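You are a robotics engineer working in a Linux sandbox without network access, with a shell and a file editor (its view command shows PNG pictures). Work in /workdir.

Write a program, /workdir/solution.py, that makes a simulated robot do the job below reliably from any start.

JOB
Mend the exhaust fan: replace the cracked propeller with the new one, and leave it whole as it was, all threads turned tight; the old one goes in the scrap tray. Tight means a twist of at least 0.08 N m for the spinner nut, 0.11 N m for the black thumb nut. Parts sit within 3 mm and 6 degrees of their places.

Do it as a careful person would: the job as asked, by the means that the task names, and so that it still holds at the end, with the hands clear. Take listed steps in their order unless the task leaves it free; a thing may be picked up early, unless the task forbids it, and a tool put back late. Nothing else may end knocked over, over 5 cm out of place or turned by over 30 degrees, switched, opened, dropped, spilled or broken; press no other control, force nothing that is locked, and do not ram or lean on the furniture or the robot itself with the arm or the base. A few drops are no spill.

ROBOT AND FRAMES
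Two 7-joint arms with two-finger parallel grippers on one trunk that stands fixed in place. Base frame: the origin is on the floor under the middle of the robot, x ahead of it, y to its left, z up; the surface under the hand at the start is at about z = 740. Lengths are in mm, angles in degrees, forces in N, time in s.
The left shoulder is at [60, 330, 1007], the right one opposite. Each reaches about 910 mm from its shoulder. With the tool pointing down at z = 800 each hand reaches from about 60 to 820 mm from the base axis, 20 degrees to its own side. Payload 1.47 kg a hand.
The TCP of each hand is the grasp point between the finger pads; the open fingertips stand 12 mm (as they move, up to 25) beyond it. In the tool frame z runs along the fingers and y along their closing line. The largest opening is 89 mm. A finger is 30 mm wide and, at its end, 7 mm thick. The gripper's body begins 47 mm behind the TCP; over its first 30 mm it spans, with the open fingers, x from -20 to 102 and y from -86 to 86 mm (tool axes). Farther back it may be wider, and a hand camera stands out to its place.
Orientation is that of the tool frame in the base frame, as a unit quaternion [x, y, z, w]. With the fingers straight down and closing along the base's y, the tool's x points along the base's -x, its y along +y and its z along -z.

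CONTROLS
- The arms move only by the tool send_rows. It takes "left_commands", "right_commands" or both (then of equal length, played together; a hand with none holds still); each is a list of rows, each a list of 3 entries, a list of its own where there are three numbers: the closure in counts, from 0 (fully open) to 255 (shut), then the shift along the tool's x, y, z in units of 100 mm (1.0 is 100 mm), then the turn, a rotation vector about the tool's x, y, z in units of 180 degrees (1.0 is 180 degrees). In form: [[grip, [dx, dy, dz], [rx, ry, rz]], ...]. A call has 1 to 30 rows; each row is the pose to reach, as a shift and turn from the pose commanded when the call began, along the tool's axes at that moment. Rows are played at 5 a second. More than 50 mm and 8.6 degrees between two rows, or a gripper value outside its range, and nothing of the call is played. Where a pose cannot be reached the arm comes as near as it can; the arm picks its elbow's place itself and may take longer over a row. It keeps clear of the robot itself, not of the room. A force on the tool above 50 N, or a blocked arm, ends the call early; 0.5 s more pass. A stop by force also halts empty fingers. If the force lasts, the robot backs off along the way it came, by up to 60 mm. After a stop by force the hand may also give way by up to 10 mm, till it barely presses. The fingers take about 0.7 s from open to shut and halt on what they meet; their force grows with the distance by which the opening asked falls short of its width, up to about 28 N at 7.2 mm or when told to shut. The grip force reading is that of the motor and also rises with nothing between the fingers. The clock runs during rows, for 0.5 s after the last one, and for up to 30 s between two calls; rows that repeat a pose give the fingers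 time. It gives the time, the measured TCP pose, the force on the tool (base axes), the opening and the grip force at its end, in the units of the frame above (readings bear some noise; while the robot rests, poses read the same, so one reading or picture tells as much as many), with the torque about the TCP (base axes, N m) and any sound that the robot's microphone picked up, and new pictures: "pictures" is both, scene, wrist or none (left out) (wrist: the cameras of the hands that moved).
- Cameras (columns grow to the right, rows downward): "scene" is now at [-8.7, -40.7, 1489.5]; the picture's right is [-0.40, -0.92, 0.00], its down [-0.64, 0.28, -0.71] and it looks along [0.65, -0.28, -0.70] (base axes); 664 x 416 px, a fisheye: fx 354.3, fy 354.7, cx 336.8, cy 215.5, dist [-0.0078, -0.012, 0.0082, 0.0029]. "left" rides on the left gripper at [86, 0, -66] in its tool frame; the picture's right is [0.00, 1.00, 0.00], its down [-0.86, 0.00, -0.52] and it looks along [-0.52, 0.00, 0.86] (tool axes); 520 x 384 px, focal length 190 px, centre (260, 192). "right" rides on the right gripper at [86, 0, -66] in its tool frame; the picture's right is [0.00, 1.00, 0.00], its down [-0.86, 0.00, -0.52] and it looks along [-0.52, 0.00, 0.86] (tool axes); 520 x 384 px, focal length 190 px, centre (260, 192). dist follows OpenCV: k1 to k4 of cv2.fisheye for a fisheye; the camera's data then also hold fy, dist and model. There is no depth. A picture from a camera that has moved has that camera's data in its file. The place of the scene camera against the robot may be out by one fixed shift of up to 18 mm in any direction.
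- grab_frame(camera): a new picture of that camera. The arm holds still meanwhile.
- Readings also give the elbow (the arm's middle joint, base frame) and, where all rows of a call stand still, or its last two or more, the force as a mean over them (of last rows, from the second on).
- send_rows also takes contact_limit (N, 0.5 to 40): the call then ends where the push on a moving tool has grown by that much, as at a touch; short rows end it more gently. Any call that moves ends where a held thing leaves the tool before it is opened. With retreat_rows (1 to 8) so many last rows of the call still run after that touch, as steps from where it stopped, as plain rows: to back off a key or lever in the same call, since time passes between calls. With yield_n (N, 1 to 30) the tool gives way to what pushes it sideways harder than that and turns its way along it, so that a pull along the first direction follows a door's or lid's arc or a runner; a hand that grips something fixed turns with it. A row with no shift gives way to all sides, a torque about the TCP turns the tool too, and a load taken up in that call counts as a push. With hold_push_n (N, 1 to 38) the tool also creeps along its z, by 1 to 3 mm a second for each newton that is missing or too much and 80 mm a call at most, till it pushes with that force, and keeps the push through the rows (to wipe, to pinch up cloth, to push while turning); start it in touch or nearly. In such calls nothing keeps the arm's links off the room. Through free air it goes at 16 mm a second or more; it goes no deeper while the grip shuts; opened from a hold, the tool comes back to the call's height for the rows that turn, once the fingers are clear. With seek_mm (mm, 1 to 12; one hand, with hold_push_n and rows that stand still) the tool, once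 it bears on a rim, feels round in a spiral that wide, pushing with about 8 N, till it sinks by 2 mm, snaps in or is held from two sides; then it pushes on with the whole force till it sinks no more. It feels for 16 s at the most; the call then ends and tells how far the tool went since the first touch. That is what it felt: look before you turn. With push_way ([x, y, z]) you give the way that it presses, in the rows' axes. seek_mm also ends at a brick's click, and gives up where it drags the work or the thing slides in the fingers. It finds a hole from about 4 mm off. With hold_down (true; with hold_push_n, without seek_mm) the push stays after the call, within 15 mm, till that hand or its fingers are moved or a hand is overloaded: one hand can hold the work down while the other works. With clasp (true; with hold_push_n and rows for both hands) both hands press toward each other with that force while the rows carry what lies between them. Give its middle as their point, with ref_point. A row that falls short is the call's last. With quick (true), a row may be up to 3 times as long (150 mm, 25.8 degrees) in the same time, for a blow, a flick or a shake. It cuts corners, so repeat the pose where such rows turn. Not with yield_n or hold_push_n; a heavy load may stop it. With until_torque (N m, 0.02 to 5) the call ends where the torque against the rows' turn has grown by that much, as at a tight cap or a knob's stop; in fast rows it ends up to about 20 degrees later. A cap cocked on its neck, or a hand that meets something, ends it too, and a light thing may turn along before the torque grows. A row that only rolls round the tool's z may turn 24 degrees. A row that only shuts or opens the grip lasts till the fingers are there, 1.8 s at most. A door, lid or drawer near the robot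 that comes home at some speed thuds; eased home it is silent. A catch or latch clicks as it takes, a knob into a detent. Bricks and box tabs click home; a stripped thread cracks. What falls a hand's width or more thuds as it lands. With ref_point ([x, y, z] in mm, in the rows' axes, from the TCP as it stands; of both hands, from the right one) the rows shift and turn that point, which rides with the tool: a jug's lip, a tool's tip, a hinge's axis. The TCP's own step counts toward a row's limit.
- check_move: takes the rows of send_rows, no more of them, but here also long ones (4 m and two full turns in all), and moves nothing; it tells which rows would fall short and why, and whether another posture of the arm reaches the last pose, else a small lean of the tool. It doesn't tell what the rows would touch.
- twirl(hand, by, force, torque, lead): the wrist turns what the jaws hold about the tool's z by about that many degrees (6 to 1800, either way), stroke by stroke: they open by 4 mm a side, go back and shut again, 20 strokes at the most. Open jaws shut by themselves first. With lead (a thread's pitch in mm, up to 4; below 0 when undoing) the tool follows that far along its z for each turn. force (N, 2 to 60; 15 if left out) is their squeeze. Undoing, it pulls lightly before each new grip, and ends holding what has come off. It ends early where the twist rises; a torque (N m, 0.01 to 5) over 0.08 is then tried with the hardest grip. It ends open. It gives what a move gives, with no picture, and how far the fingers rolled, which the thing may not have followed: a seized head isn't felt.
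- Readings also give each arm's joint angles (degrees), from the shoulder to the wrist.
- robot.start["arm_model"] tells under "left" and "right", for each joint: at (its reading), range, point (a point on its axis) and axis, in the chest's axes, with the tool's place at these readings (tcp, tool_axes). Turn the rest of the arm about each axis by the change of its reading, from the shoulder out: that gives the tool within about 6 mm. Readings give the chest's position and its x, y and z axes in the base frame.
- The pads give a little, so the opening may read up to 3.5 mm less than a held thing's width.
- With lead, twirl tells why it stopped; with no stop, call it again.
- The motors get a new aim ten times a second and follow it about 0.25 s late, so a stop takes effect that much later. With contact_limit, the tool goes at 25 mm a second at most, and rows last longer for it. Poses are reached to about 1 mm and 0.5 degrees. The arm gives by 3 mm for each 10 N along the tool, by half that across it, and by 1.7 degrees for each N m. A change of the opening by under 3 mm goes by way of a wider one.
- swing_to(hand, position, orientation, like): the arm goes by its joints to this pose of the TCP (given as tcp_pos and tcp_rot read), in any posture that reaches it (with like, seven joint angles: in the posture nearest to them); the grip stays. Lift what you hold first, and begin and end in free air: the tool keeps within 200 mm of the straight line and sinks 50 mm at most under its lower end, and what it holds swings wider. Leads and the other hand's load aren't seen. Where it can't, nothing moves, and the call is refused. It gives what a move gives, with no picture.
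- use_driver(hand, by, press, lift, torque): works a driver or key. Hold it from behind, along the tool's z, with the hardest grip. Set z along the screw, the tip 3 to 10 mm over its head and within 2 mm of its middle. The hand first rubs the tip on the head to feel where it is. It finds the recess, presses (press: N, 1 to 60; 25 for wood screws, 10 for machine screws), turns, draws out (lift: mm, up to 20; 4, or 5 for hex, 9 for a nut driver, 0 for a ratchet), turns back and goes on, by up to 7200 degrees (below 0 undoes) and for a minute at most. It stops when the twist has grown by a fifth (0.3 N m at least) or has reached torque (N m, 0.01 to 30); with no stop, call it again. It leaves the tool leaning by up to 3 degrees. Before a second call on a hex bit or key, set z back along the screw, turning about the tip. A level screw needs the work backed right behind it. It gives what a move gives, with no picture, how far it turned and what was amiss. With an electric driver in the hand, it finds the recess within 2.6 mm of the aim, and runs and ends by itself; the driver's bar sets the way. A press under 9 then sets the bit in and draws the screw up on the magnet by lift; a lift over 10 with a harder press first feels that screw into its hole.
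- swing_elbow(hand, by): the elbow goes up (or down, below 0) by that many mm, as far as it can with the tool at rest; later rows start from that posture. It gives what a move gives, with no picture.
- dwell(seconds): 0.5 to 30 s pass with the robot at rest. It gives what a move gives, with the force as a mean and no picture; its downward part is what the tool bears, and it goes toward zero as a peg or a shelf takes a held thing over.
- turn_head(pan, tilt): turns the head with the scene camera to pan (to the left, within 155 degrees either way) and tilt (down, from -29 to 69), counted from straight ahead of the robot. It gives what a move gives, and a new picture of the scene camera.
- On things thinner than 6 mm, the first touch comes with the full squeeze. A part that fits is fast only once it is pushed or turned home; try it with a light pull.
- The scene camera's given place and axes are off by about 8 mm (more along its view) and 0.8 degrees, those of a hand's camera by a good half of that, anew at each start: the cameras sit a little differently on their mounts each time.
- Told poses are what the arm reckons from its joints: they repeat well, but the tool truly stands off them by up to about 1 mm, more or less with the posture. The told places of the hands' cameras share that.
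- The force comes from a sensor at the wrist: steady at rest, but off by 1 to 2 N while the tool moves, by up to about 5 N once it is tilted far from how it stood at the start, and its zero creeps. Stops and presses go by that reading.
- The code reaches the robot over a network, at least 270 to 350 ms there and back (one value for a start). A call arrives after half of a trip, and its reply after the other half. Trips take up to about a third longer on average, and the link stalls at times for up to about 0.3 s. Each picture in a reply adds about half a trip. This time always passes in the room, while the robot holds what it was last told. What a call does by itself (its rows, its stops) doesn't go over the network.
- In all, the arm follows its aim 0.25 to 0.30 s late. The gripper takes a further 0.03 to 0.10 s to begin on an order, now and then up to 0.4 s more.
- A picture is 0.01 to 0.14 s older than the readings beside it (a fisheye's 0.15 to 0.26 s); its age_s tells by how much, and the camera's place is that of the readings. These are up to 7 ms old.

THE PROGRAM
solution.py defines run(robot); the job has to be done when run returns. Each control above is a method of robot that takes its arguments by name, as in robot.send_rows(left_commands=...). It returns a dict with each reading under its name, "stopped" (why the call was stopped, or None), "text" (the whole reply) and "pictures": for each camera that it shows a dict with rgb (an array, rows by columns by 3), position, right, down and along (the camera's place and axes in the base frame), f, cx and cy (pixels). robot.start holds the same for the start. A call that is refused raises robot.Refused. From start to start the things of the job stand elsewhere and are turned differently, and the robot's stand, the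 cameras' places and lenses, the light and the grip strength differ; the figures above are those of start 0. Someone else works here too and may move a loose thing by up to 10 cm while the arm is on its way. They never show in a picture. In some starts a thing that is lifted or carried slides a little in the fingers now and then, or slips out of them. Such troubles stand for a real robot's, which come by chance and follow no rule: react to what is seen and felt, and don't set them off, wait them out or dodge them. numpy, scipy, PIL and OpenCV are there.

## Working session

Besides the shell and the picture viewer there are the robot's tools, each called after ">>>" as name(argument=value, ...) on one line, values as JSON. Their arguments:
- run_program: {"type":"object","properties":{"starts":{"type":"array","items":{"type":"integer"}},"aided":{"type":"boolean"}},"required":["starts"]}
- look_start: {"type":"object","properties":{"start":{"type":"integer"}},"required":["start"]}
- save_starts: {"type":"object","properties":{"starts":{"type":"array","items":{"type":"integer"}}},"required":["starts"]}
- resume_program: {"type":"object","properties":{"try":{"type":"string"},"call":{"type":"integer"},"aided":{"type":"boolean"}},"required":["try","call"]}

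Start 0 reads:
clock: 0.0
left_tcp_pos: [355.0, 165.7, 1113.0]
left_tcp_rot: [0.0, 1.0, 0.0, 0.0]
left_wrist_force: [0.0, 0.0, 0.0]
left_wrist_torque: [0.0, 0.0, 0.0]
left_gripper_width: 88.8
left_grasp_force: 0.1
left_joint angles: [51.7, -27.8, -16.4, 118.0, -7.6, 88.9, -142.7]
left_elbow: [14.1, 412.0, 1289.9]
right_tcp_pos: [381.3, -89.5, 1100.2]
right_tcp_rot: [0.0, 1.0, 0.0, 0.0]
right_wrist_force: [0.0, 0.0, 0.0]
right_wrist_torque: [0.0, 0.0, 0.0]
right_gripper_width: 88.8
right_grasp_force: 0.0
right_joint angles: [46.7, -14.8, -8.4, 110.3, -2.2, 84.3, -141.2]
right_elbow: [48.9, -353.0, 1304.0]
chest position: [0.0, -0.1, 1007.0]
chest axes: [[1.0, 0.0, 0.0], [0.0, 1.0, 0.0], [0.0, 0.0, 1.0]]
head pan, tilt: [-23.5, 44.7]
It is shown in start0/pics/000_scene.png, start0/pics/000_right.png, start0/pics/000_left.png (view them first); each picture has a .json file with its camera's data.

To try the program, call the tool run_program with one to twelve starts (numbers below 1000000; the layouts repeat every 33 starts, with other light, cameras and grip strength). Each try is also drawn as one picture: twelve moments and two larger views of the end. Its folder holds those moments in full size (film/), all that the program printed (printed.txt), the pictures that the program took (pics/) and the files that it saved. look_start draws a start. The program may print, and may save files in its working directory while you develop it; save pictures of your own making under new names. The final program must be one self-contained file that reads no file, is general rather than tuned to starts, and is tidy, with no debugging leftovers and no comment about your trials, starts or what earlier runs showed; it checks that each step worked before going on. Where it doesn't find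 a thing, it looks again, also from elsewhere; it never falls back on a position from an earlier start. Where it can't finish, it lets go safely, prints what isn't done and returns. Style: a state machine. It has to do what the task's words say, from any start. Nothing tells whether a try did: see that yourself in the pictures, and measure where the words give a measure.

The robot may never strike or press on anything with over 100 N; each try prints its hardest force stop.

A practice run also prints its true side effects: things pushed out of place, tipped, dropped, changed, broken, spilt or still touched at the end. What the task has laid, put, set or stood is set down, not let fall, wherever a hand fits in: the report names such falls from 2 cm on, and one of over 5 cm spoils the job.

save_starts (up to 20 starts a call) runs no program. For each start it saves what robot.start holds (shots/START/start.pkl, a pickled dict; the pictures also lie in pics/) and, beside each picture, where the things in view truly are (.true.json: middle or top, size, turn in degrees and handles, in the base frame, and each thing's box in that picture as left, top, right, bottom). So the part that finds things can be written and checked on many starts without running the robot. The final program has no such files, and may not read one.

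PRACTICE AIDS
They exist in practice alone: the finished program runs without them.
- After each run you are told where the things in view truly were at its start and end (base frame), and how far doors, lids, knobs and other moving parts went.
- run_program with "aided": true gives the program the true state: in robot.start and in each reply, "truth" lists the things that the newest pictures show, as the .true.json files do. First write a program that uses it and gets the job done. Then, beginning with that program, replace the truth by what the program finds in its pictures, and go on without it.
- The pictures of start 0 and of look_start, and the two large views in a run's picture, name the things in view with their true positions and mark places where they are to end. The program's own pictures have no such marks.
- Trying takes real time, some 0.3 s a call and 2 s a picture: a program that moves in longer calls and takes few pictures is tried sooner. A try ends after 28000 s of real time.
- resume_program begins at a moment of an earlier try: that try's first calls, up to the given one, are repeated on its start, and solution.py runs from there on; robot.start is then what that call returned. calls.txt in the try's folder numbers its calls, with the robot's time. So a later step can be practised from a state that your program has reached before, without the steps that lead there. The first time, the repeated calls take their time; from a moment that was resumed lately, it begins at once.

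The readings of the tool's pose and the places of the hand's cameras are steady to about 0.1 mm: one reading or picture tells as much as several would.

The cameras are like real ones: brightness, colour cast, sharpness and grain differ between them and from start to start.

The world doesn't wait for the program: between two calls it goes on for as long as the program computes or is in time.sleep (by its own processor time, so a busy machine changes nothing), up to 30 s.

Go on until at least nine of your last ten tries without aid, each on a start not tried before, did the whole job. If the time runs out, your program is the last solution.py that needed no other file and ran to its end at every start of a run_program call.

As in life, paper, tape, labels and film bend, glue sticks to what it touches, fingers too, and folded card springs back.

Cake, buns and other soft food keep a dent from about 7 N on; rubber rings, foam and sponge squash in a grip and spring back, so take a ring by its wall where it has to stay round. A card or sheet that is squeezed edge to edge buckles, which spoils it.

```bash
cd /workdir; ls -laR . | head -50; cat start0/pics/*.json; nproc; free -g; python3 -c "import cv2, numpy, scipy; print(cv2.__version__, numpy.__version__, scipy.__version__)"
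```

```text
.:
total 16
drwxr-xr-x  4 agent agent 4096 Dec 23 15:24 .
drwxr-xr-x 22 root  root  4096 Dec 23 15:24 ..
drwxr-xr-x  2 agent agent 4096 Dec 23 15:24 pics
drwxr-xr-x  3 agent agent 4096 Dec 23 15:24 start0

./pics:
total 8
drwxr-xr-x 2 agent agent 4096 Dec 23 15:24 .
drwxr-xr-x 4 agent agent 4096 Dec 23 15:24 ..

./start0:
total 12
drwxr-xr-x 3 agent agent 4096 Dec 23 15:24 .
drwxr-xr-x 4 agent agent 4096 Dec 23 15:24 ..
drwxr-xr-x 2 agent agent 4096 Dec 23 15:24 pics

./start0/pics:
total 956
drwxr-xr-x 2 agent agent   4096 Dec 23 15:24 .
drwxr-xr-x 3 agent agent   4096 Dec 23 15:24 ..
-rw-r--r-- 1 agent agent    194 Jan  1  1970 000_left.json
-rw-r--r-- 1 agent agent 250679 Jan  1  1970 000_left.png
-rw-r--r-- 1 agent agent    195 Jan  1  1970 000_right.json
-rw-r--r-- 1 agent agent 308138 Jan  1  1970 000_right.png
-rw-r--r-- 1 agent agent    272 Jan  1  1970 000_scene.json
-rw-r--r-- 1 agent agent 392937 Jan  1  1970 000_scene.png
{"position": [269.0, 164.8, 1178.9], "right": [-0.0009, 1.0, -0.0014], "down": [0.8566, 0.0015, 0.516], "along": [0.5161, -0.0007, -0.8566], "f": 189.7, "cx": 260.0, "cy": 192.0, "age_s": 0.029}{"position": [294.4, -88.6, 1166.7], "right": [-0.0002, 1.0, -0.0016], "down": [0.8562, 0.0009, 0.5166], "along": [0.5166, -0.0013, -0.8562], "f": 189.7, "cx": 260.0, "cy": 192.0, "age_s": 0.053}{"position": [-8.7, -40.7, 1489.5], "right": [-0.3992, -0.9169, 0.0], "down": [-0.6448, 0.2807, -0.7109], "along": [0.6518, -0.2838, -0.7033], "f": 354.3, "cx": 336.8, "cy": 215.5, "fy": 354.7, "dist": [-0.0078, -0.012, 0.0082, 0.0029], "model": "fisheye", "age_s": 0.165}2
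               total        used        free      shared  buff/cache   available
Mem:               3           0           3           0           0           3
Swap:              0           0           0
4.12.0 2.3.5 1.16.1
```

View /workdir/start0/pics/000_scene.png

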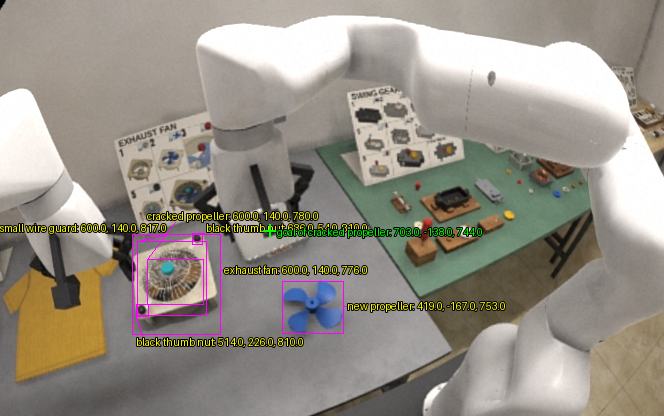

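View /workdir/start0/pics/000_right.png

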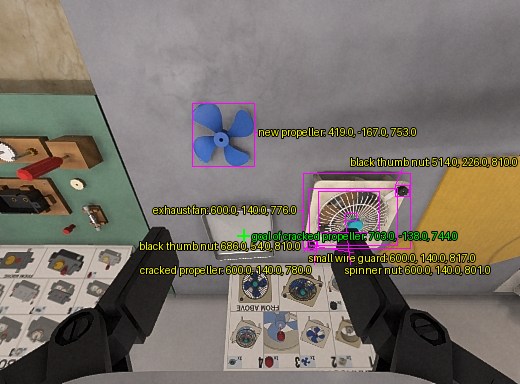

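View /workdir/start0/pics/000_left.png

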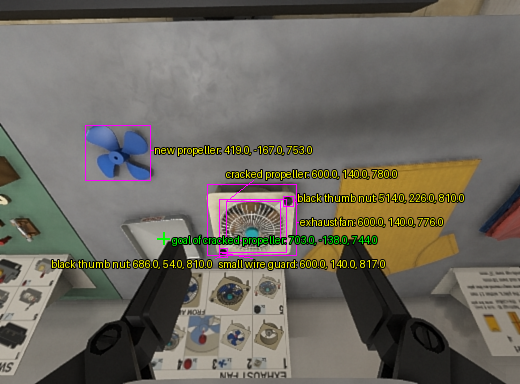

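>>> save_starts(starts=[0,1,2,3,4,5,6,7,8,9,10,11,12,13,14,15,16,17,18,19])

```text
shots/0: start.pkl, pics/000_scene.true.json, pics/000_right.true.json, pics/000_left.true.json
shots/1: start.pkl, pics/000_scene.true.json, pics/000_right.true.json, pics/000_left.true.json
shots/2: start.pkl, pics/000_scene.true.json, pics/000_right.true.json, pics/000_left.true.json
shots/3: start.pkl, pics/000_scene.true.json, pics/000_right.true.json, pics/000_left.true.json
shots/4: start.pkl, pics/000_scene.true.json, pics/000_right.true.json, pics/000_left.true.json
shots/5: start.pkl, pics/000_scene.true.json, pics/000_right.true.json, pics/000_left.true.json
shots/6: start.pkl, pics/000_scene.true.json, pics/000_right.true.json, pics/000_left.true.json
shots/7: start.pkl, pics/000_scene.true.json, pics/000_right.true.json, pics/000_left.true.json
shots/8: start.pkl, pics/000_scene.true.json, pics/000_right.true.json, pics/000_left.true.json
shots/9: start.pkl, pics/000_scene.true.json, pics/000_right.true.json, pics/000_left.true.json
shots/10: start.pkl, pics/000_scene.true.json, pics/000_right.true.json, pics/000_left.true.json
shots/11: start.pkl, pics/000_scene.true.json, pics/000_right.true.json, pics/000_left.true.json
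shots/12: start.pkl, pics/000_scene.true.json, pics/000_right.true.json, pics/000_left.true.json
shots/13: start.pkl, pics/000_scene.true.json, pics/000_right.true.json, pics/000_left.true.json
shots/14: start.pkl, pics/000_scene.true.json, pics/000_right.true.json, pics/000_left.true.json
shots/15: start.pkl, pics/000_scene.true.json, pics/000_right.true.json, pics/000_left.true.json
shots/16: start.pkl, pics/000_scene.true.json, pics/000_right.true.json, pics/000_left.true.json
shots/17: start.pkl, pics/000_scene.true.json, pics/000_right.true.json, pics/000_left.true.json
shots/18: start.pkl, pics/000_scene.true.json, pics/000_right.true.json, pics/000_left.true.json
shots/19: start.pkl, pics/000_scene.true.json, pics/000_right.true.json, pics/000_left.true.json
```

```bash
cd /workdir; ls shots/0 shots/0/pics; cat shots/0/pics/000_left.true.json; echo; python3 -c "
import pickle
s=pickle.load(open('shots/0/start.pkl','rb'))
for k,v in s.items():
    if k=='pictures':
        for c,p in v.items(): print(c,{a:(b if a!='rgb' else b.shape) for a,b in p.items()})
    else: print(k,repr(v))
"
```

```text
shots/0:
pics
start.pkl

shots/0/pics:
000_left.json
000_left.png
000_left.true.json
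000_right.json
000_right.png
000_right.true.json
000_scene.json
000_scene.png
000_scene.true.json
{"time_s": 0.0, "things": [{"name": "new propeller", "centre": [419.0, -167.0, 753.0], "size": [150.0, 150.0, 26.0], "yaw": -67.0, "tilt": 0, "foot_top_z": [740.0, 766.0], "box": [85, 125, 150, 180]}, {"name": "small wire guard", "centre": [600.0, 140.0, 817.0], "size": [187.0, 187.0, 30.0], "yaw": -90.0, "tilt": 0, "foot_top_z": [802.0, 832.0], "box": [219, 199, 286, 252]}, {"name": "spinner nut", "centre": [600.0, 140.0, 801.0], "size": [23.0, 23.0, 16.0], "yaw": -90.0, "tilt": 0, "foot_top_z": [793.0, 809.0]}, {"name": "black thumb nut", "centre": [514.0, 226.0, 810.0], "size": [21.0, 21.0, 12.0], "yaw": -90.0, "tilt": 0, "foot_top_z": [804.0, 816.0], "box": [283, 196, 293, 206]}, {"name": "black thumb nut", "centre": [686.0, 54.0, 810.0], "size": [21.0, 21.0, 12.0], "yaw": -90.0, "tilt": 0, "foot_top_z": [804.0, 816.0], "box": [219, 248, 227, 257]}, {"name": "cracked propeller", "centre": [600.0, 140.0, 780.0], "size": [150.0, 150.0, 26.0], "yaw": -90.0, "tilt": 0, "foot_top_z": [767.0, 793.0], "box": [226, 201, 280, 240]}, {"name": "scrap", "top": [703.0, -138.0, 744.0], "size": [184.0, 184.0], "yaw": -84.0}, {"name": "exhaust fan", "centre": [600.0, 140.0, 776.0], "size": [210.0, 210.0, 73.0], "yaw": -90.0, "tilt": 0, "foot_top_z": [740.0, 813.0], "box": [207, 184, 296, 255]}]}
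stopped None
text 'clock: 0.0\nleft_tcp_pos: [355.0, 165.7, 1113.0]\nleft_tcp_rot: [0.0, 1.0, 0.0, 0.0]\nleft_wrist_force: [0.0, 0.0, 0.0]\nleft_wrist_torque: [0.0, 0.0, 0.0]\nleft_gripper_width: 88.8\nleft_grasp_force: 0.1\nleft_joint angles: [51.7, -27.8, -16.4, 118.0, -7.6, 88.9, -142.7]\nleft_elbow: [14.1, 412.0, 1289.9]\nright_tcp_pos: [381.3, -89.5, 1100.2]\nright_tcp_rot: [0.0, 1.0, 0.0, 0.0]\nright_wrist_force: [0.0, 0.0, 0.0]\nright_wrist_torque: [0.0, 0.0, 0.0]\nright_gripper_width: 88.8\nright_grasp_force: 0.0\nright_joint angles: [46.7, -14.8, -8.4, 110.3, -2.2, 84.3, -141.2]\nright_elbow: [48.9, -353.0, 1304.0]\nchest position: [0.0, -0.1, 1007.0]\nchest axes: [[1.0, 0.0, 0.0], [0.0, 1.0, 0.0], [0.0, 0.0, 1.0]]\nhead pan, tilt: [-23.5, 44.7]'
clock 0.0
left_tcp_pos [355.0, 165.7, 1113.0]
left_tcp_rot [0.0, 1.0, 0.0, 0.0]
left_wrist_force [0.0, 0.0, 0.0]
left_wrist_torque [0.0, 0.0, 0.0]
left_gripper_width 88.8
left_grasp_force 0.1
left_joint angles [51.7, -27.8, -16.4, 118.0, -7.6, 88.9, -142.7]
left_elbow [14.1, 412.0, 1289.9]
right_tcp_pos [381.3, -89.5, 1100.2]
right_tcp_rot [0.0, 1.0, 0.0, 0.0]
right_wrist_force [0.0, 0.0, 0.0]
right_wrist_torque [0.0, 0.0, 0.0]
right_gripper_width 88.8
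right_grasp_force 0.0
right_joint angles [46.7, -14.8, -8.4, 110.3, -2.2, 84.3, -141.2]
right_elbow [48.9, -353.0, 1304.0]
chest position [0.0, -0.1, 1007.0]
chest axes [[1.0, 0.0, 0.0], [0.0, 1.0, 0.0], [0.0, 0.0, 1.0]]
head pan, tilt [-23.5, 44.7]
scene {'position': array([  -8.7,  -40.7, 1489.5]), 'right': array([-0.3992, -0.9169,  0.    ]), 'down': array([-0.6448,  0.2807, -0.7109]), 'along': array([ 0.6518, -0.2838, -0.7033]), 'f': 354.3, 'cx': 336.8, 'cy': 215.5, 'fy': 354.7, 'dist': array([-0.0078, -0.012 ,  0.0082,  0.0029]), 'model': 'fisheye', 'age_s': 0.165, 'rgb': (416, 664, 3)}
right {'position': array([ 294.4,  -88.6, 1166.7]), 'right': array([-2.0e-04,  1.0e+00, -1.6e-03]), 'down': array([0.8562, 0.0009, 0.5166]), 'along': array([ 0.5166, -0.0013, -0.8562]), 'f': 189.7, 'cx': 260.0, 'cy': 192.0, 'age_s': 0.053, 'rgb': (384, 520, 3)}
left {'position': array([ 269. ,  164.8, 1178.9]), 'right': array([-9.0e-04,  1.0e+00, -1.4e-03]), 'down': array([0.8566, 0.0015, 0.516 ]), 'along': array([ 5.161e-01, -7.000e-04, -8.566e-01]), 'f': 189.7, 'cx': 260.0, 'cy': 192.0, 'age_s': 0.029, 'rgb': (384, 520, 3)}
arm_model {'left': {'at': [51.7, -27.83, -16.43, 117.96, -7.57, 88.91, -142.74], 'range': [[-175.0, 175.0], [-116.0, 118.0], [-175.0, 175.0], [-3.0, 181.0], [-175.0, 175.0], [-95.0, 178.0], [-175.0, 175.0]], 'point': [[60.0, 330.0, 0.0], [60.0, 330.0, 0.0], [-24.8, 437.3, 259.1], [14.5, 411.6, 282.6], [294.5, 211.7, 352.9], [294.5, 211.7, 352.9], [355.0, 165.7, 255.9]], 'axis': [[0.0, 0.0, -1.0], [0.7848, 0.6198, 0.0], [0.2893, -0.3664, -0.8843], [0.5977, 0.7908, -0.1321], [-0.7961, 0.6049, 0.0192], [0.605, 0.7962, -0.0003], [0.0003, 0.0001, 1.0]], 'slides': [False, False, False, False, False, False, False], 'tcp': [354.9, 165.7, 106.1], 'tool_axes': [[-1.0, -0.0005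, 0.0003], [-0.0005, 1.0, -0.0001], [-0.0003, -0.0001, -1.0]]}, 'right': {'at': [46.71, -14.83, -8.38, 110.33, -2.17, 84.32, -141.17], 'range': [[-175.0, 175.0], [-116.0, 118.0], [-175.0, 175.0], [-3.0, 181.0], [-175.0, 175.0], [-95.0, 178.0], [-175.0, 175.0]], 'point': [[60.0, -330.0, 0.0], [60.0, -330.0, 0.0], [8.6, -384.6, 283.2], [48.6, -353.3, 296.5], [321.9, -137.1, 339.9], [321.9, -137.1, 339.9], [381.2, -89.4, 242.9]], 'axis': [[0.0, 0.0, 1.0], [-0.7279, 0.6857, 0.0], [-0.1755, -0.1863, 0.9667], [-0.6236, 0.7809, 0.0373], [0.7753, 0.6239, -0.0984], [-0.6269, 0.7791, -0.0003], [0.0006, 0.0001, -1.0]], 'slides': [False, False, False, False, False, False, False], 'tcp': [381.2, -89.4, 93.1], 'tool_axes': [[-1.0, 0.0001, -0.0006], [0.0001, 1.0, 0.0001], [0.0006, 0.0001, -1.0]]}}
```

>>> save_starts(starts=[20,21,22,23,24,25,26,27,28,29,30,31,32])

```text
shots/20: start.pkl, pics/000_scene.true.json, pics/000_right.true.json, pics/000_left.true.json
shots/21: start.pkl, pics/000_scene.true.json, pics/000_right.true.json, pics/000_left.true.json
shots/22: start.pkl, pics/000_scene.true.json, pics/000_right.true.json, pics/000_left.true.json
shots/23: start.pkl, pics/000_scene.true.json, pics/000_right.true.json, pics/000_left.true.json
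shots/24: start.pkl, pics/000_scene.true.json, pics/000_right.true.json, pics/000_left.true.json
shots/25: start.pkl, pics/000_scene.true.json, pics/000_right.true.json, pics/000_left.true.json
shots/26: start.pkl, pics/000_scene.true.json, pics/000_right.true.json, pics/000_left.true.json
shots/27: start.pkl, pics/000_scene.true.json, pics/000_right.true.json, pics/000_left.true.json
shots/28: start.pkl, pics/000_scene.true.json, pics/000_right.true.json, pics/000_left.true.json
shots/29: start.pkl, pics/000_scene.true.json, pics/000_right.true.json, pics/000_left.true.json
shots/30: start.pkl, pics/000_scene.true.json, pics/000_right.true.json, pics/000_left.true.json
shots/31: start.pkl, pics/000_scene.true.json, pics/000_right.true.json, pics/000_left.true.json
shots/32: start.pkl, pics/000_scene.true.json, pics/000_right.true.json, pics/000_left.true.json
```

```bash
cd /workdir; cat > tools_list.py <<'E'
import json,pickle,glob
for s in range(33):
    th={}
    for c in ['scene','left','right']:
        for t in json.load(open(f'shots/{s}/pics/000_{c}.true.json'))['things']:
            key=(t['name'],tuple(t.get('centre',t.get('top'))))
            th[key]=t
    st=pickle.load(open(f'shots/{s}/start.pkl','rb'))
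    print(s,'L',st['left_tcp_pos'],'R',st['right_tcp_pos'],st['head pan, tilt'],st['chest position'])
    print('   ',' | '.join(f"{t['name'][:9]} {[int(x) for x in k[1]]} {t['yaw']:.0f} {[int(x) for x in t['size']]}" for k,t in sorted(th.items())))
E
python3 tools_list.py
```

```text
0 L [355.0, 165.7, 1113.0] R [381.3, -89.5, 1100.2] [-23.5, 44.7] [0.0, -0.1, 1007.0]
    black thu [514, 226, 810] -90 [21, 21, 12] | black thu [686, 54, 810] -90 [21, 21, 12] | cracked p [600, 140, 780] -90 [150, 150, 26] | exhaust f [600, 140, 776] -90 [210, 210, 73] | new prope [419, -167, 753] -67 [150, 150, 26] | scrap [703, -138, 744] -84 [184, 184] | small wir [600, 140, 817] -90 [187, 187, 30] | spinner n [600, 140, 801] -90 [23, 23, 16]
1 L [411.6, 211.5, 1082.7] R [448.2, -116.3, 1018.2] [6.6, 52.4] [0.2, -0.0, 1006.9]
    black thu [564, 176, 810] -90 [21, 21, 12] | black thu [736, 4, 810] -90 [21, 21, 12] | cracked p [650, 90, 780] -90 [150, 150, 26] | exhaust f [650, 90, 776] -90 [210, 210, 73] | new prope [427, -68, 753] -156 [150, 150, 26] | scrap [757, -139, 744] -89 [184, 184] | scrap tra [757, -139, 752] -89 [190, 190, 25] | small wir [650, 90, 817] -90 [187, 187, 30] | spinner n [650, 90, 801] -90 [23, 23, 16]
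2 L [373.9, 117.6, 1085.3] R [422.8, -188.6, 1054.5] [-4.9, 53.3] [0.1, 0.1, 1006.9]
    black thu [514, 126, 810] -90 [21, 21, 12] | black thu [686, -46, 810] -90 [21, 21, 12] | cracked p [600, 40, 780] -90 [150, 150, 26] | exhaust f [600, 40, 776] -90 [210, 210, 73] | new prope [433, -251, 753] -135 [150, 150, 26] | red cross [450, -584, 811] -90 [24, 24, 131] | scrap [674, -192, 744] 84 [184, 184] | scrap tra [674, -192, 752] 84 [190, 190, 25] | small wir [600, 40, 817] -90 [187, 187, 30] | spinner n [600, 40, 801] -90 [23, 23, 16]
3 L [428.9, 174.1, 1066.7] R [369.6, -129.6, 1086.2] [-30.0, 32.4] [0.1, -0.1, 1007.1]
    black thu [514, 176, 810] -90 [21, 21, 12] | black thu [686, 4, 810] -90 [21, 21, 12] | cracked p [600, 90, 780] -90 [150, 150, 26] | exhaust f [600, 90, 776] -90 [210, 210, 73] | new prope [486, -160, 753] -79 [150, 150, 26] | scrap [716, -206, 744] -94 [184, 184] | small wir [600, 90, 817] -90 [187, 187, 30] | spinner n [600, 90, 801] -90 [23, 23, 16]
4 L [431.7, 167.2, 1031.3] R [436.0, -155.2, 1006.5] [12.8, 47.5] [-0.2, 0.2, 1007.1]
    black thu [564, 176, 810] -90 [21, 21, 12] | black thu [736, 4, 810] -90 [21, 21, 12] | cracked p [650, 90, 780] -90 [150, 150, 26] | exhaust f [650, 90, 776] -90 [210, 210, 73] | new prope [418, -132, 753] -97 [150, 150, 26] | red cross [500, -533, 811] -90 [24, 24, 131] | scrap [755, -188, 744] -85 [184, 184] | scrap tra [755, -188, 752] -85 [190, 190, 25] | small wir [650, 90, 817] -90 [187, 187, 30] | spinner n [650, 90, 801] -90 [23, 23, 16]
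5 L [431.9, 166.0, 1024.8] R [419.9, -194.1, 1018.9] [-21.3, 52.0] [-0.1, 0.1, 1006.8]
    black thu [564, 176, 810] -90 [21, 21, 12] | black thu [736, 4, 810] -90 [21, 21, 12] | cracked p [650, 90, 780] -90 [150, 150, 26] | exhaust f [650, 90, 776] -90 [210, 210, 73] | new prope [486, -168, 753] 120 [150, 150, 26] | red cross [500, -533, 811] -90 [24, 24, 131] | scrap [742, -210, 744] -93 [184, 184] | scrap tra [742, -210, 752] -93 [190, 190, 25] | small wir [650, 90, 817] -90 [187, 187, 30] | spinner n [650, 90, 801] -90 [23, 23, 16] | tool bloc [500, -535, 763] -90 [60, 60, 46]
6 L [355.8, 162.3, 1107.5] R [376.9, -107.8, 1098.5] [-4.0, 61.4] [0.3, -0.1, 1006.9]
    black thu [514, 226, 810] -90 [21, 21, 12] | black thu [686, 54, 810] -90 [21, 21, 12] | cracked p [600, 140, 780] -90 [150, 150, 26] | exhaust f [600, 140, 776] -90 [210, 210, 73] | new prope [362, -107, 753] -76 [150, 150, 26] | scrap [730, -131, 744] -90 [184, 184] | small wir [600, 140, 817] -90 [187, 187, 30] | spinner n [600, 140, 801] -90 [23, 23, 16]
7 L [406.5, 221.5, 1041.9] R [427.3, -177.3, 1035.3] [0.9, 51.4] [0.1, -0.2, 1006.9]
    black thu [564, 176, 810] -90 [21, 21, 12] | cracked p [650, 90, 780] -90 [150, 150, 26] | exhaust f [650, 90, 776] -90 [210, 210, 73] | new prope [426, -34, 753] -83 [150, 150, 26] | red cross [500, -533, 811] -90 [24, 24, 131] | scrap [728, -170, 744] -77 [184, 184] | scrap tra [728, -170, 752] -77 [190, 190, 25] | small wir [650, 90, 817] -90 [187, 187, 30] | spinner n [650, 90, 801] -90 [23, 23, 16]
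8 L [431.3, 167.8, 1042.6] R [431.0, -170.3, 1055.4] [-34.4, 45.3] [0.1, 0.1, 1006.9]
    black thu [514, 126, 810] -90 [21, 21, 12] | black thu [686, -46, 810] -90 [21, 21, 12] | cracked p [600, 40, 780] -90 [150, 150, 26] | exhaust f [600, 40, 776] -90 [210, 210, 73] | new prope [401, -193, 753] 24 [150, 150, 26] | scrap [696, -231, 744] -84 [184, 184] | scrap tra [696, -231, 752] -84 [190, 190, 25] | small wir [600, 40, 817] -90 [187, 187, 30] | spinner n [600, 40, 801] -90 [23, 23, 16]
9 L [430.9, 168.1, 1015.2] R [404.9, -223.4, 1064.2] [-12.3, 47.9] [0.0, 0.1, 1006.9]
    black thu [564, 76, 810] -90 [21, 21, 12] | black thu [736, -96, 810] -90 [21, 21, 12] | cracked p [650, -10, 780] -90 [150, 150, 26] | exhaust f [650, -10, 776] -90 [210, 210, 73] | new prope [526, -297, 753] 174 [150, 150, 26] | scrap [772, -250, 744] -90 [184, 184] | small wir [650, -10, 817] -90 [187, 187, 30]
10 L [434.1, 160.7, 1044.5] R [358.7, -157.6, 1090.3] [-2.6, 58.5] [-0.1, -0.1, 1007.0]
    black thu [564, 176, 810] -90 [21, 21, 12] | black thu [736, 4, 810] -90 [21, 21, 12] | cracked p [650, 90, 780] -90 [150, 150, 26] | exhaust f [650, 90, 776] -90 [210, 210, 73] | new prope [459, -182, 753] -96 [150, 150, 26] | scrap [735, -191, 744] -85 [184, 184] | small wir [650, 90, 817] -90 [187, 187, 30] | spinner n [650, 90, 801] -90 [23, 23, 16]
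11 L [431.3, 167.8, 1024.6] R [442.5, -135.6, 1044.2] [-17.7, 61.4] [-0.1, -0.0, 1007.1]
    black thu [564, 176, 810] -90 [21, 21, 12] | black thu [736, 4, 810] -90 [21, 21, 12] | cracked p [650, 90, 780] -90 [150, 150, 26] | exhaust f [650, 90, 776] -90 [210, 210, 73] | new prope [517, -196, 753] 8 [150, 150, 26] | scrap [766, -181, 744] -86 [184, 184] | scrap tra [766, -181, 752] -86 [190, 190, 25] | small wir [650, 90, 817] -90 [187, 187, 30] | spinner n [650, 90, 801] -90 [23, 23, 16]
12 L [442.1, 136.2, 1049.5] R [478.8, -284.4, 1004.3] [-22.3, 43.7] [-0.1, -0.2, 1006.9]
    black thu [564, 76, 810] -90 [21, 21, 12] | cracked p [650, -10, 780] -90 [150, 150, 26] | exhaust f [650, -10, 776] -90 [210, 210, 73] | new prope [511, -315, 753] 64 [150, 150, 26] | red cross [500, -633, 811] -90 [24, 24, 131] | scrap [752, -259, 744] -86 [184, 184] | scrap tra [752, -259, 752] -86 [190, 190, 25] | small wir [650, -10, 817] -90 [187, 187, 30] | spinner n [650, -10, 801] -90 [23, 23, 16] | tool bloc [500, -635, 763] -90 [60, 60, 46]
13 L [436.8, 236.6, 1079.5] R [430.1, -171.6, 1049.0] [24.1, 56.6] [-0.0, -0.1, 1006.9]
    black thu [514, 176, 810] -90 [21, 21, 12] | black thu [686, 4, 810] -90 [21, 21, 12] | cracked p [600, 90, 780] -90 [150, 150, 26] | exhaust f [600, 90, 776] -90 [210, 210, 73] | new prope [516, -165, 753] -93 [150, 150, 26] | red cross [450, -534, 811] -90 [24, 24, 131] | scrap [722, -150, 744] -90 [184, 184] | scrap tra [722, -150, 752] -90 [190, 190, 25] | small wir [600, 90, 817] -90 [187, 187, 30] | spinner n [600, 90, 801] -90 [23, 23, 16]
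14 L [420.3, 193.8, 1066.3] R [426.6, -180.1, 1065.5] [7.4, 47.8] [0.0, -0.1, 1007.1]
    black thu [564, 176, 810] -90 [21, 21, 12] | black thu [736, 4, 810] -90 [21, 21, 12] | cracked p [650, 90, 780] -90 [150, 150, 26] | exhaust f [650, 90, 776] -90 [210, 210, 73] | new prope [463, -154, 753] 84 [150, 150, 26] | red cross [500, -533, 811] -90 [24, 24, 131] | scrap [762, -180, 744] -84 [184, 184] | small wir [650, 90, 817] -90 [187, 187, 30] | spinner n [650, 90, 801] -90 [23, 23, 16]
15 L [374.1, 116.6, 1069.1] R [444.4, -280.6, 1010.7] [-0.7, 60.5] [0.1, 0.2, 1007.2]
    black thu [514, 76, 810] -90 [21, 21, 12] | cracked p [600, -10, 780] -90 [150, 150, 26] | exhaust f [600, -10, 776] -90 [210, 210, 73] | new prope [424, -286, 753] 101 [150, 150, 26] | red cross [450, -634, 811] -90 [24, 24, 131] | scrap [726, -291, 744] -90 [184, 184] | scrap tra [726, -291, 752] -90 [190, 190, 25] | small wir [600, -10, 817] -90 [187, 187, 30] | spinner n [600, -10, 801] -90 [23, 23, 16] | tool bloc [450, -635, 763] -90 [60, 60, 46]
16 L [362.3, 148.9, 1091.1] R [376.9, -106.8, 1096.5] [1.0, 49.0] [0.1, -0.1, 1007.0]
    black thu [564, 176, 810] -90 [21, 21, 12] | black thu [736, 4, 810] -90 [21, 21, 12] | cracked p [650, 90, 780] -90 [150, 150, 26] | exhaust f [650, 90, 776] -90 [210, 210, 73] | new prope [514, -165, 753] 92 [150, 150, 26] | scrap [718, -168, 744] -94 [184, 184] | small wir [650, 90, 817] -90 [187, 187, 30] | spinner n [650, 90, 801] -90 [23, 23, 16]
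17 L [389.4, 44.6, 1057.6] R [375.6, -269.4, 1076.3] [-22.7, 47.7] [0.1, 0.2, 1007.0]
    black thu [514, 26, 810] -90 [21, 21, 12] | black thu [686, -146, 810] -90 [21, 21, 12] | cracked p [600, -60, 780] -90 [150, 150, 26] | exhaust f [600, -60, 776] -90 [210, 210, 73] | new prope [478, -302, 753] -157 [150, 150, 26] | scrap [712, -305, 744] -85 [184, 184] | small wir [600, -60, 817] -90 [187, 187, 30] | spinner n [600, -60, 801] -90 [23, 23, 16]
18 L [445.8, 124.7, 1038.2] R [394.7, -242.5, 1076.3] [-8.5, 57.3] [0.1, 0.1, 1007.0]
    black thu [514, 76, 810] -90 [21, 21, 12] | black thu [686, -96, 810] -90 [21, 21, 12] | cracked p [600, -10, 780] -90 [150, 150, 26] | exhaust f [600, -10, 776] -90 [210, 210, 73] | new prope [448, -258, 753] -82 [150, 150, 26] | scrap [713, -300, 744] -93 [184, 184] | small wir [600, -10, 817] -90 [187, 187, 30] | spinner n [600, -10, 801] -90 [23, 23, 16]
19 L [370.5, 126.5, 1079.0] R [398.0, -235.8, 1095.8] [11.3, 53.5] [0.1, -0.0, 1007.0]
    black thu [564, 126, 810] -90 [21, 21, 12] | black thu [736, -46, 810] -90 [21, 21, 12] | cracked p [650, 40, 780] -90 [150, 150, 26] | exhaust f [650, 40, 776] -90 [210, 210, 73] | new prope [552, -210, 753] -59 [150, 150, 26] | red cross [500, -583, 811] -90 [24, 24, 131] | scrap [775, -224, 744] -87 [184, 184] | small wir [650, 40, 817] -90 [187, 187, 30] | spinner n [650, 40, 801] -90 [23, 23, 16]
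20 L [504.9, 334.9, 1040.3] R [452.2, -99.9, 1033.6] [14.4, 39.1] [-0.0, -0.1, 1007.0]Traceback (most recent call last):
  File "/workdir/tools_list.py", line 10, in <module>
    print('   ',' | '.join(f"{t['name'][:9]} {[int(x) for x in k[1]]} {t['yaw']:.0f} {[int(x) for x in t['size']]}" for k,t in sorted(th.items())))
                ~~~~~~~~~~^^^^^^^^^^^^^^^^^^^^^^^^^^^^^^^^^^^^^^^^^^^^^^^^^^^^^^^^^^^^^^^^^^^^^^^^^^^^^^^^^^^^^^^^^^^^^^^^^^^^^^^^^^^^^^^^^^^^^^^^
  File "/workdir/tools_list.py", line 10, in <genexpr>
    print('   ',' | '.join(f"{t['name'][:9]} {[int(x) for x in k[1]]} {t['yaw']:.0f} {[int(x) for x in t['size']]}" for k,t in sorted(th.items())))
                                                                       ~^^^^^^^
KeyError: 'yaw'
```

```bash
cd /workdir; mkdir -p v; python3 -c "
import pickle,cv2,numpy as np
for name,rng in [('a',range(0,12)),('b',range(12,24)),('c',range(24,33))]:
    ims=[]
    for s in rng:
        st=pickle.load(open(f'shots/{s}/start.pkl','rb'))
        im=st['pictures']['scene']['rgb'][:,:,::-1].copy()
        cv2.putText(im,str(s),(5,25),0,0.9,(0,0,255),2)
        ims.append(im)
    while len(ims)%3: ims.append(ims[0]*0)
    cv2.imwrite(f'v/scene_{name}.png',np.vstack([np.hstack(ims[i:i+3]) for i in range(0,len(ims),3)]))
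"
```

```text
(no output)
```

```bash
cd /workdir; sed -i "s/{t\['yaw'\]:.0f}/{t.get('yaw',999):.0f}/; s/for x in t\['size'\]/for x in t.get('size',[])/; s/range(33)/range(20,33)/" tools_list.py; python3 tools_list.py
```

```text
20 L [504.9, 334.9, 1040.3] R [452.2, -99.9, 1033.6] [14.4, 39.1] [-0.0, -0.1, 1007.0]
    black thu [514, 226, 810] -90 [21, 21, 12] | black thu [686, 54, 810] -90 [21, 21, 12] | cracked p [600, 140, 780] -90 [150, 150, 26] | exhaust f [600, 140, 776] -90 [210, 210, 73] | new prope [459, -123, 753] -14 [150, 150, 26] | red cross [450, -484, 811] -90 [24, 24, 131] | scrap [722, -100, 744] -90 [184, 184] | scrap tra [722, -100, 752] -90 [190, 190, 25] | small wir [600, 140, 817] -90 [187, 187, 30] | spinner n [600, 140, 801] -90 [23, 23, 16] | yellow t- [686, 551, 742] 999 []
21 L [408.8, 217.4, 1021.9] R [441.5, -139.6, 1020.9] [-23.0, 53.4] [0.0, 0.1, 1007.0]
    black thu [564, 176, 810] -90 [21, 21, 12] | black thu [736, 4, 810] -90 [21, 21, 12] | cracked p [650, 90, 780] -90 [150, 150, 26] | exhaust f [650, 90, 776] -90 [210, 210, 73] | new prope [427, -123, 753] -111 [150, 150, 26] | red cross [500, -533, 811] -90 [24, 24, 131] | scrap [696, -216, 744] -98 [184, 184] | scrap tra [696, -216, 752] -98 [190, 190, 25] | small wir [650, 90, 817] -90 [187, 187, 30] | spinner n [650, 90, 801] -90 [23, 23, 16]
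22 L [460.1, 41.7, 1026.5] R [467.9, -394.8, 1026.7] [-30.5, 35.4] [-0.1, -0.2, 1007.0]
    black thu [514, 26, 810] -90 [21, 21, 12] | black thu [686, -146, 810] -90 [21, 21, 12] | cracked p [600, -60, 780] -90 [150, 150, 26] | exhaust f [600, -60, 776] -90 [210, 210, 73] | new prope [409, -312, 753] -154 [150, 150, 26] | red cross [450, -684, 811] -90 [24, 24, 131] | scrap [704, -329, 744] -87 [184, 184] | scrap tra [704, -329, 752] -87 [190, 190, 25] | small wir [600, -60, 817] -90 [187, 187, 30] | spinner n [600, -60, 801] -90 [23, 23, 16] | tool bloc [450, -685, 763] -90 [60, 60, 46]
23 L [380.2, 92.0, 1096.6] R [394.2, -290.7, 1113.3] [-27.5, 57.2] [0.2, 0.2, 1007.1]
    black thu [564, 26, 810] -90 [21, 21, 12] | black thu [736, -146, 810] -90 [21, 21, 12] | cracked p [650, -60, 780] -90 [150, 150, 26] | exhaust f [650, -60, 776] -90 [210, 210, 73] | new prope [441, -227, 753] -91 [150, 150, 26] | scrap [766, -342, 744] -80 [184, 184] | small wir [650, -60, 817] -90 [187, 187, 30] | spinner n [650, -60, 801] -90 [23, 23, 16]
24 L [421.8, 190.5, 1049.5] R [432.9, -164.6, 1045.4] [5.0, 58.4] [0.2, 0.1, 1007.0]
    black thu [564, 176, 810] -90 [21, 21, 12] | black thu [736, 4, 810] -90 [21, 21, 12] | cracked p [650, 90, 780] -90 [150, 150, 26] | exhaust f [650, 90, 776] -90 [210, 210, 73] | new prope [558, -150, 753] -89 [150, 150, 26] | red cross [500, -533, 811] -90 [24, 24, 131] | scrap [760, -188, 744] -92 [184, 184] | scrap tra [760, -188, 752] -92 [190, 190, 25] | small wir [650, 90, 817] -90 [187, 187, 30] | spinner n [650, 90, 801] -90 [23, 23, 16]
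25 L [455.8, 284.7, 1046.8] R [436.8, -153.4, 1026.9] [12.1, 58.4] [0.0, -0.0, 1007.1]
    black thu [514, 176, 810] -90 [21, 21, 12] | black thu [686, 4, 810] -90 [21, 21, 12] | cracked p [600, 90, 780] -90 [150, 150, 26] | exhaust f [600, 90, 776] -90 [210, 210, 73] | new prope [405, -119, 753] 178 [150, 150, 26] | red cross [450, -534, 811] -90 [24, 24, 131] | scrap [729, -135, 744] -91 [184, 184] | scrap tra [729, -135, 752] -91 [190, 190, 25] | small wir [600, 90, 817] -90 [187, 187, 30] | spinner n [600, 90, 801] -90 [23, 23, 16] | yellow t- [686, 501, 742] 999 []
26 L [420.2, 193.5, 1079.2] R [411.9, -211.6, 1043.5] [-14.9, 52.6] [0.1, -0.1, 1007.1]
    black thu [514, 126, 810] -90 [21, 21, 12] | black thu [686, -46, 810] -90 [21, 21, 12] | cracked p [600, 40, 780] -90 [150, 150, 26] | exhaust f [600, 40, 776] -90 [210, 210, 73] | new prope [423, -210, 753] 35 [150, 150, 26] | red cross [450, -584, 811] -90 [24, 24, 131] | scrap [680, -183, 744] -90 [184, 184] | scrap tra [680, -183, 752] -90 [190, 190, 25] | small wir [600, 40, 817] -90 [187, 187, 30] | spinner n [600, 40, 801] -90 [23, 23, 16]
27 L [438.9, 264.5, 1006.5] R [370.5, -127.6, 1095.2] [-0.4, 59.6] [0.0, 0.0, 1007.2]
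    black thu [564, 176, 810] -90 [21, 21, 12] | black thu [736, 4, 810] -90 [21, 21, 12] | cracked p [650, 90, 780] -90 [150, 150, 26] | exhaust f [650, 90, 776] -90 [210, 210, 73] | new prope [425, -117, 753] -170 [150, 150, 26] | scrap [731, -143, 744] -94 [184, 184] | small wir [650, 90, 817] -90 [187, 187, 30] | spinner n [650, 90, 801] -90 [23, 23, 16]
28 L [431.0, 168.2, 1055.3] R [432.7, -313.1, 1017.1] [-14.6, 30.8] [-0.0, -0.1, 1006.9]
    black thu [514, 76, 810] -90 [21, 21, 12] | black thu [686, -96, 810] -90 [21, 21, 12] | cracked p [600, -10, 780] -90 [150, 150, 26] | exhaust f [600, -10, 776] -90 [210, 210, 73] | new prope [507, -305, 753] 113 [150, 150, 26] | red cross [450, -634, 811] -90 [24, 24, 131] | scrap [729, -255, 744] -89 [184, 184] | scrap tra [729, -255, 752] -89 [190, 190, 25] | small wir [600, -10, 817] -90 [187, 187, 30] | spinner n [600, -10, 801] -90 [23, 23, 16] | tool bloc [450, -635, 763] -90 [60, 60, 46]
29 L [410.3, 215.0, 1028.9] R [415.5, -203.8, 1039.2] [-11.9, 58.5] [0.0, -0.1, 1007.0]
    black thu [514, 126, 810] -90 [21, 21, 12] | black thu [686, -46, 810] -90 [21, 21, 12] | cracked p [600, 40, 780] -90 [150, 150, 26] | exhaust f [600, 40, 776] -90 [210, 210, 73] | new prope [373, -79, 753] 128 [150, 150, 26] | red cross [450, -584, 811] -90 [24, 24, 131] | scrap [715, -225, 744] -92 [184, 184] | scrap tra [715, -225, 752] -92 [190, 190, 25] | small wir [600, 40, 817] -90 [187, 187, 30] | spinner n [600, 40, 801] -90 [23, 23, 16]
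30 L [380.3, 94.9, 1088.1] R [420.8, -191.3, 1030.0] [-35.4, 56.8] [-0.0, -0.0, 1006.9]
    black thu [514, 76, 810] -90 [21, 21, 12] | black thu [686, -96, 810] -90 [21, 21, 12] | cracked p [600, -10, 780] -90 [150, 150, 26] | exhaust f [600, -10, 776] -90 [210, 210, 73] | new prope [401, -261, 753] 173 [150, 150, 26] | scrap [665, -267, 744] -114 [184, 184] | scrap tra [665, -267, 752] -114 [190, 190, 25] | small wir [600, -10, 817] -90 [187, 187, 30] | spinner n [600, -10, 801] -90 [23, 23, 16]
31 L [440.9, 140.8, 1008.6] R [418.3, -198.9, 1083.3] [13.7, 51.2] [0.0, 0.1, 1007.2]
    black thu [564, 76, 810] -90 [21, 21, 12] | black thu [736, -96, 810] -90 [21, 21, 12] | cracked p [650, -10, 780] -90 [150, 150, 26] | exhaust f [650, -10, 776] -90 [210, 210, 73] | new prope [493, -266, 753] -160 [150, 150, 26] | scrap [772, -250, 744] -90 [184, 184] | small wir [650, -10, 817] -90 [187, 187, 30] | spinner n [650, -10, 801] -90 [23, 23, 16]
32 L [573.1, 325.1, 1010.7] R [433.4, -162.7, 1050.6] [4.6, 58.1] [-0.2, -0.0, 1007.1]
    black thu [564, 176, 810] -90 [21, 21, 12] | black thu [736, 4, 810] -90 [21, 21, 12] | cracked p [650, 90, 780] -90 [150, 150, 26] | exhaust f [650, 90, 776] -90 [210, 210, 73] | new prope [509, -155, 753] -27 [150, 150, 26] | red cross [500, -533, 811] -90 [24, 24, 131] | scrap [759, -153, 744] -91 [184, 184] | scrap tra [759, -153, 752] -91 [190, 190, 25] | small wir [650, 90, 817] -90 [187, 187, 30] | spinner n [650, 90, 801] -90 [23, 23, 16] | yellow t- [736, 501, 742] 999 []
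```

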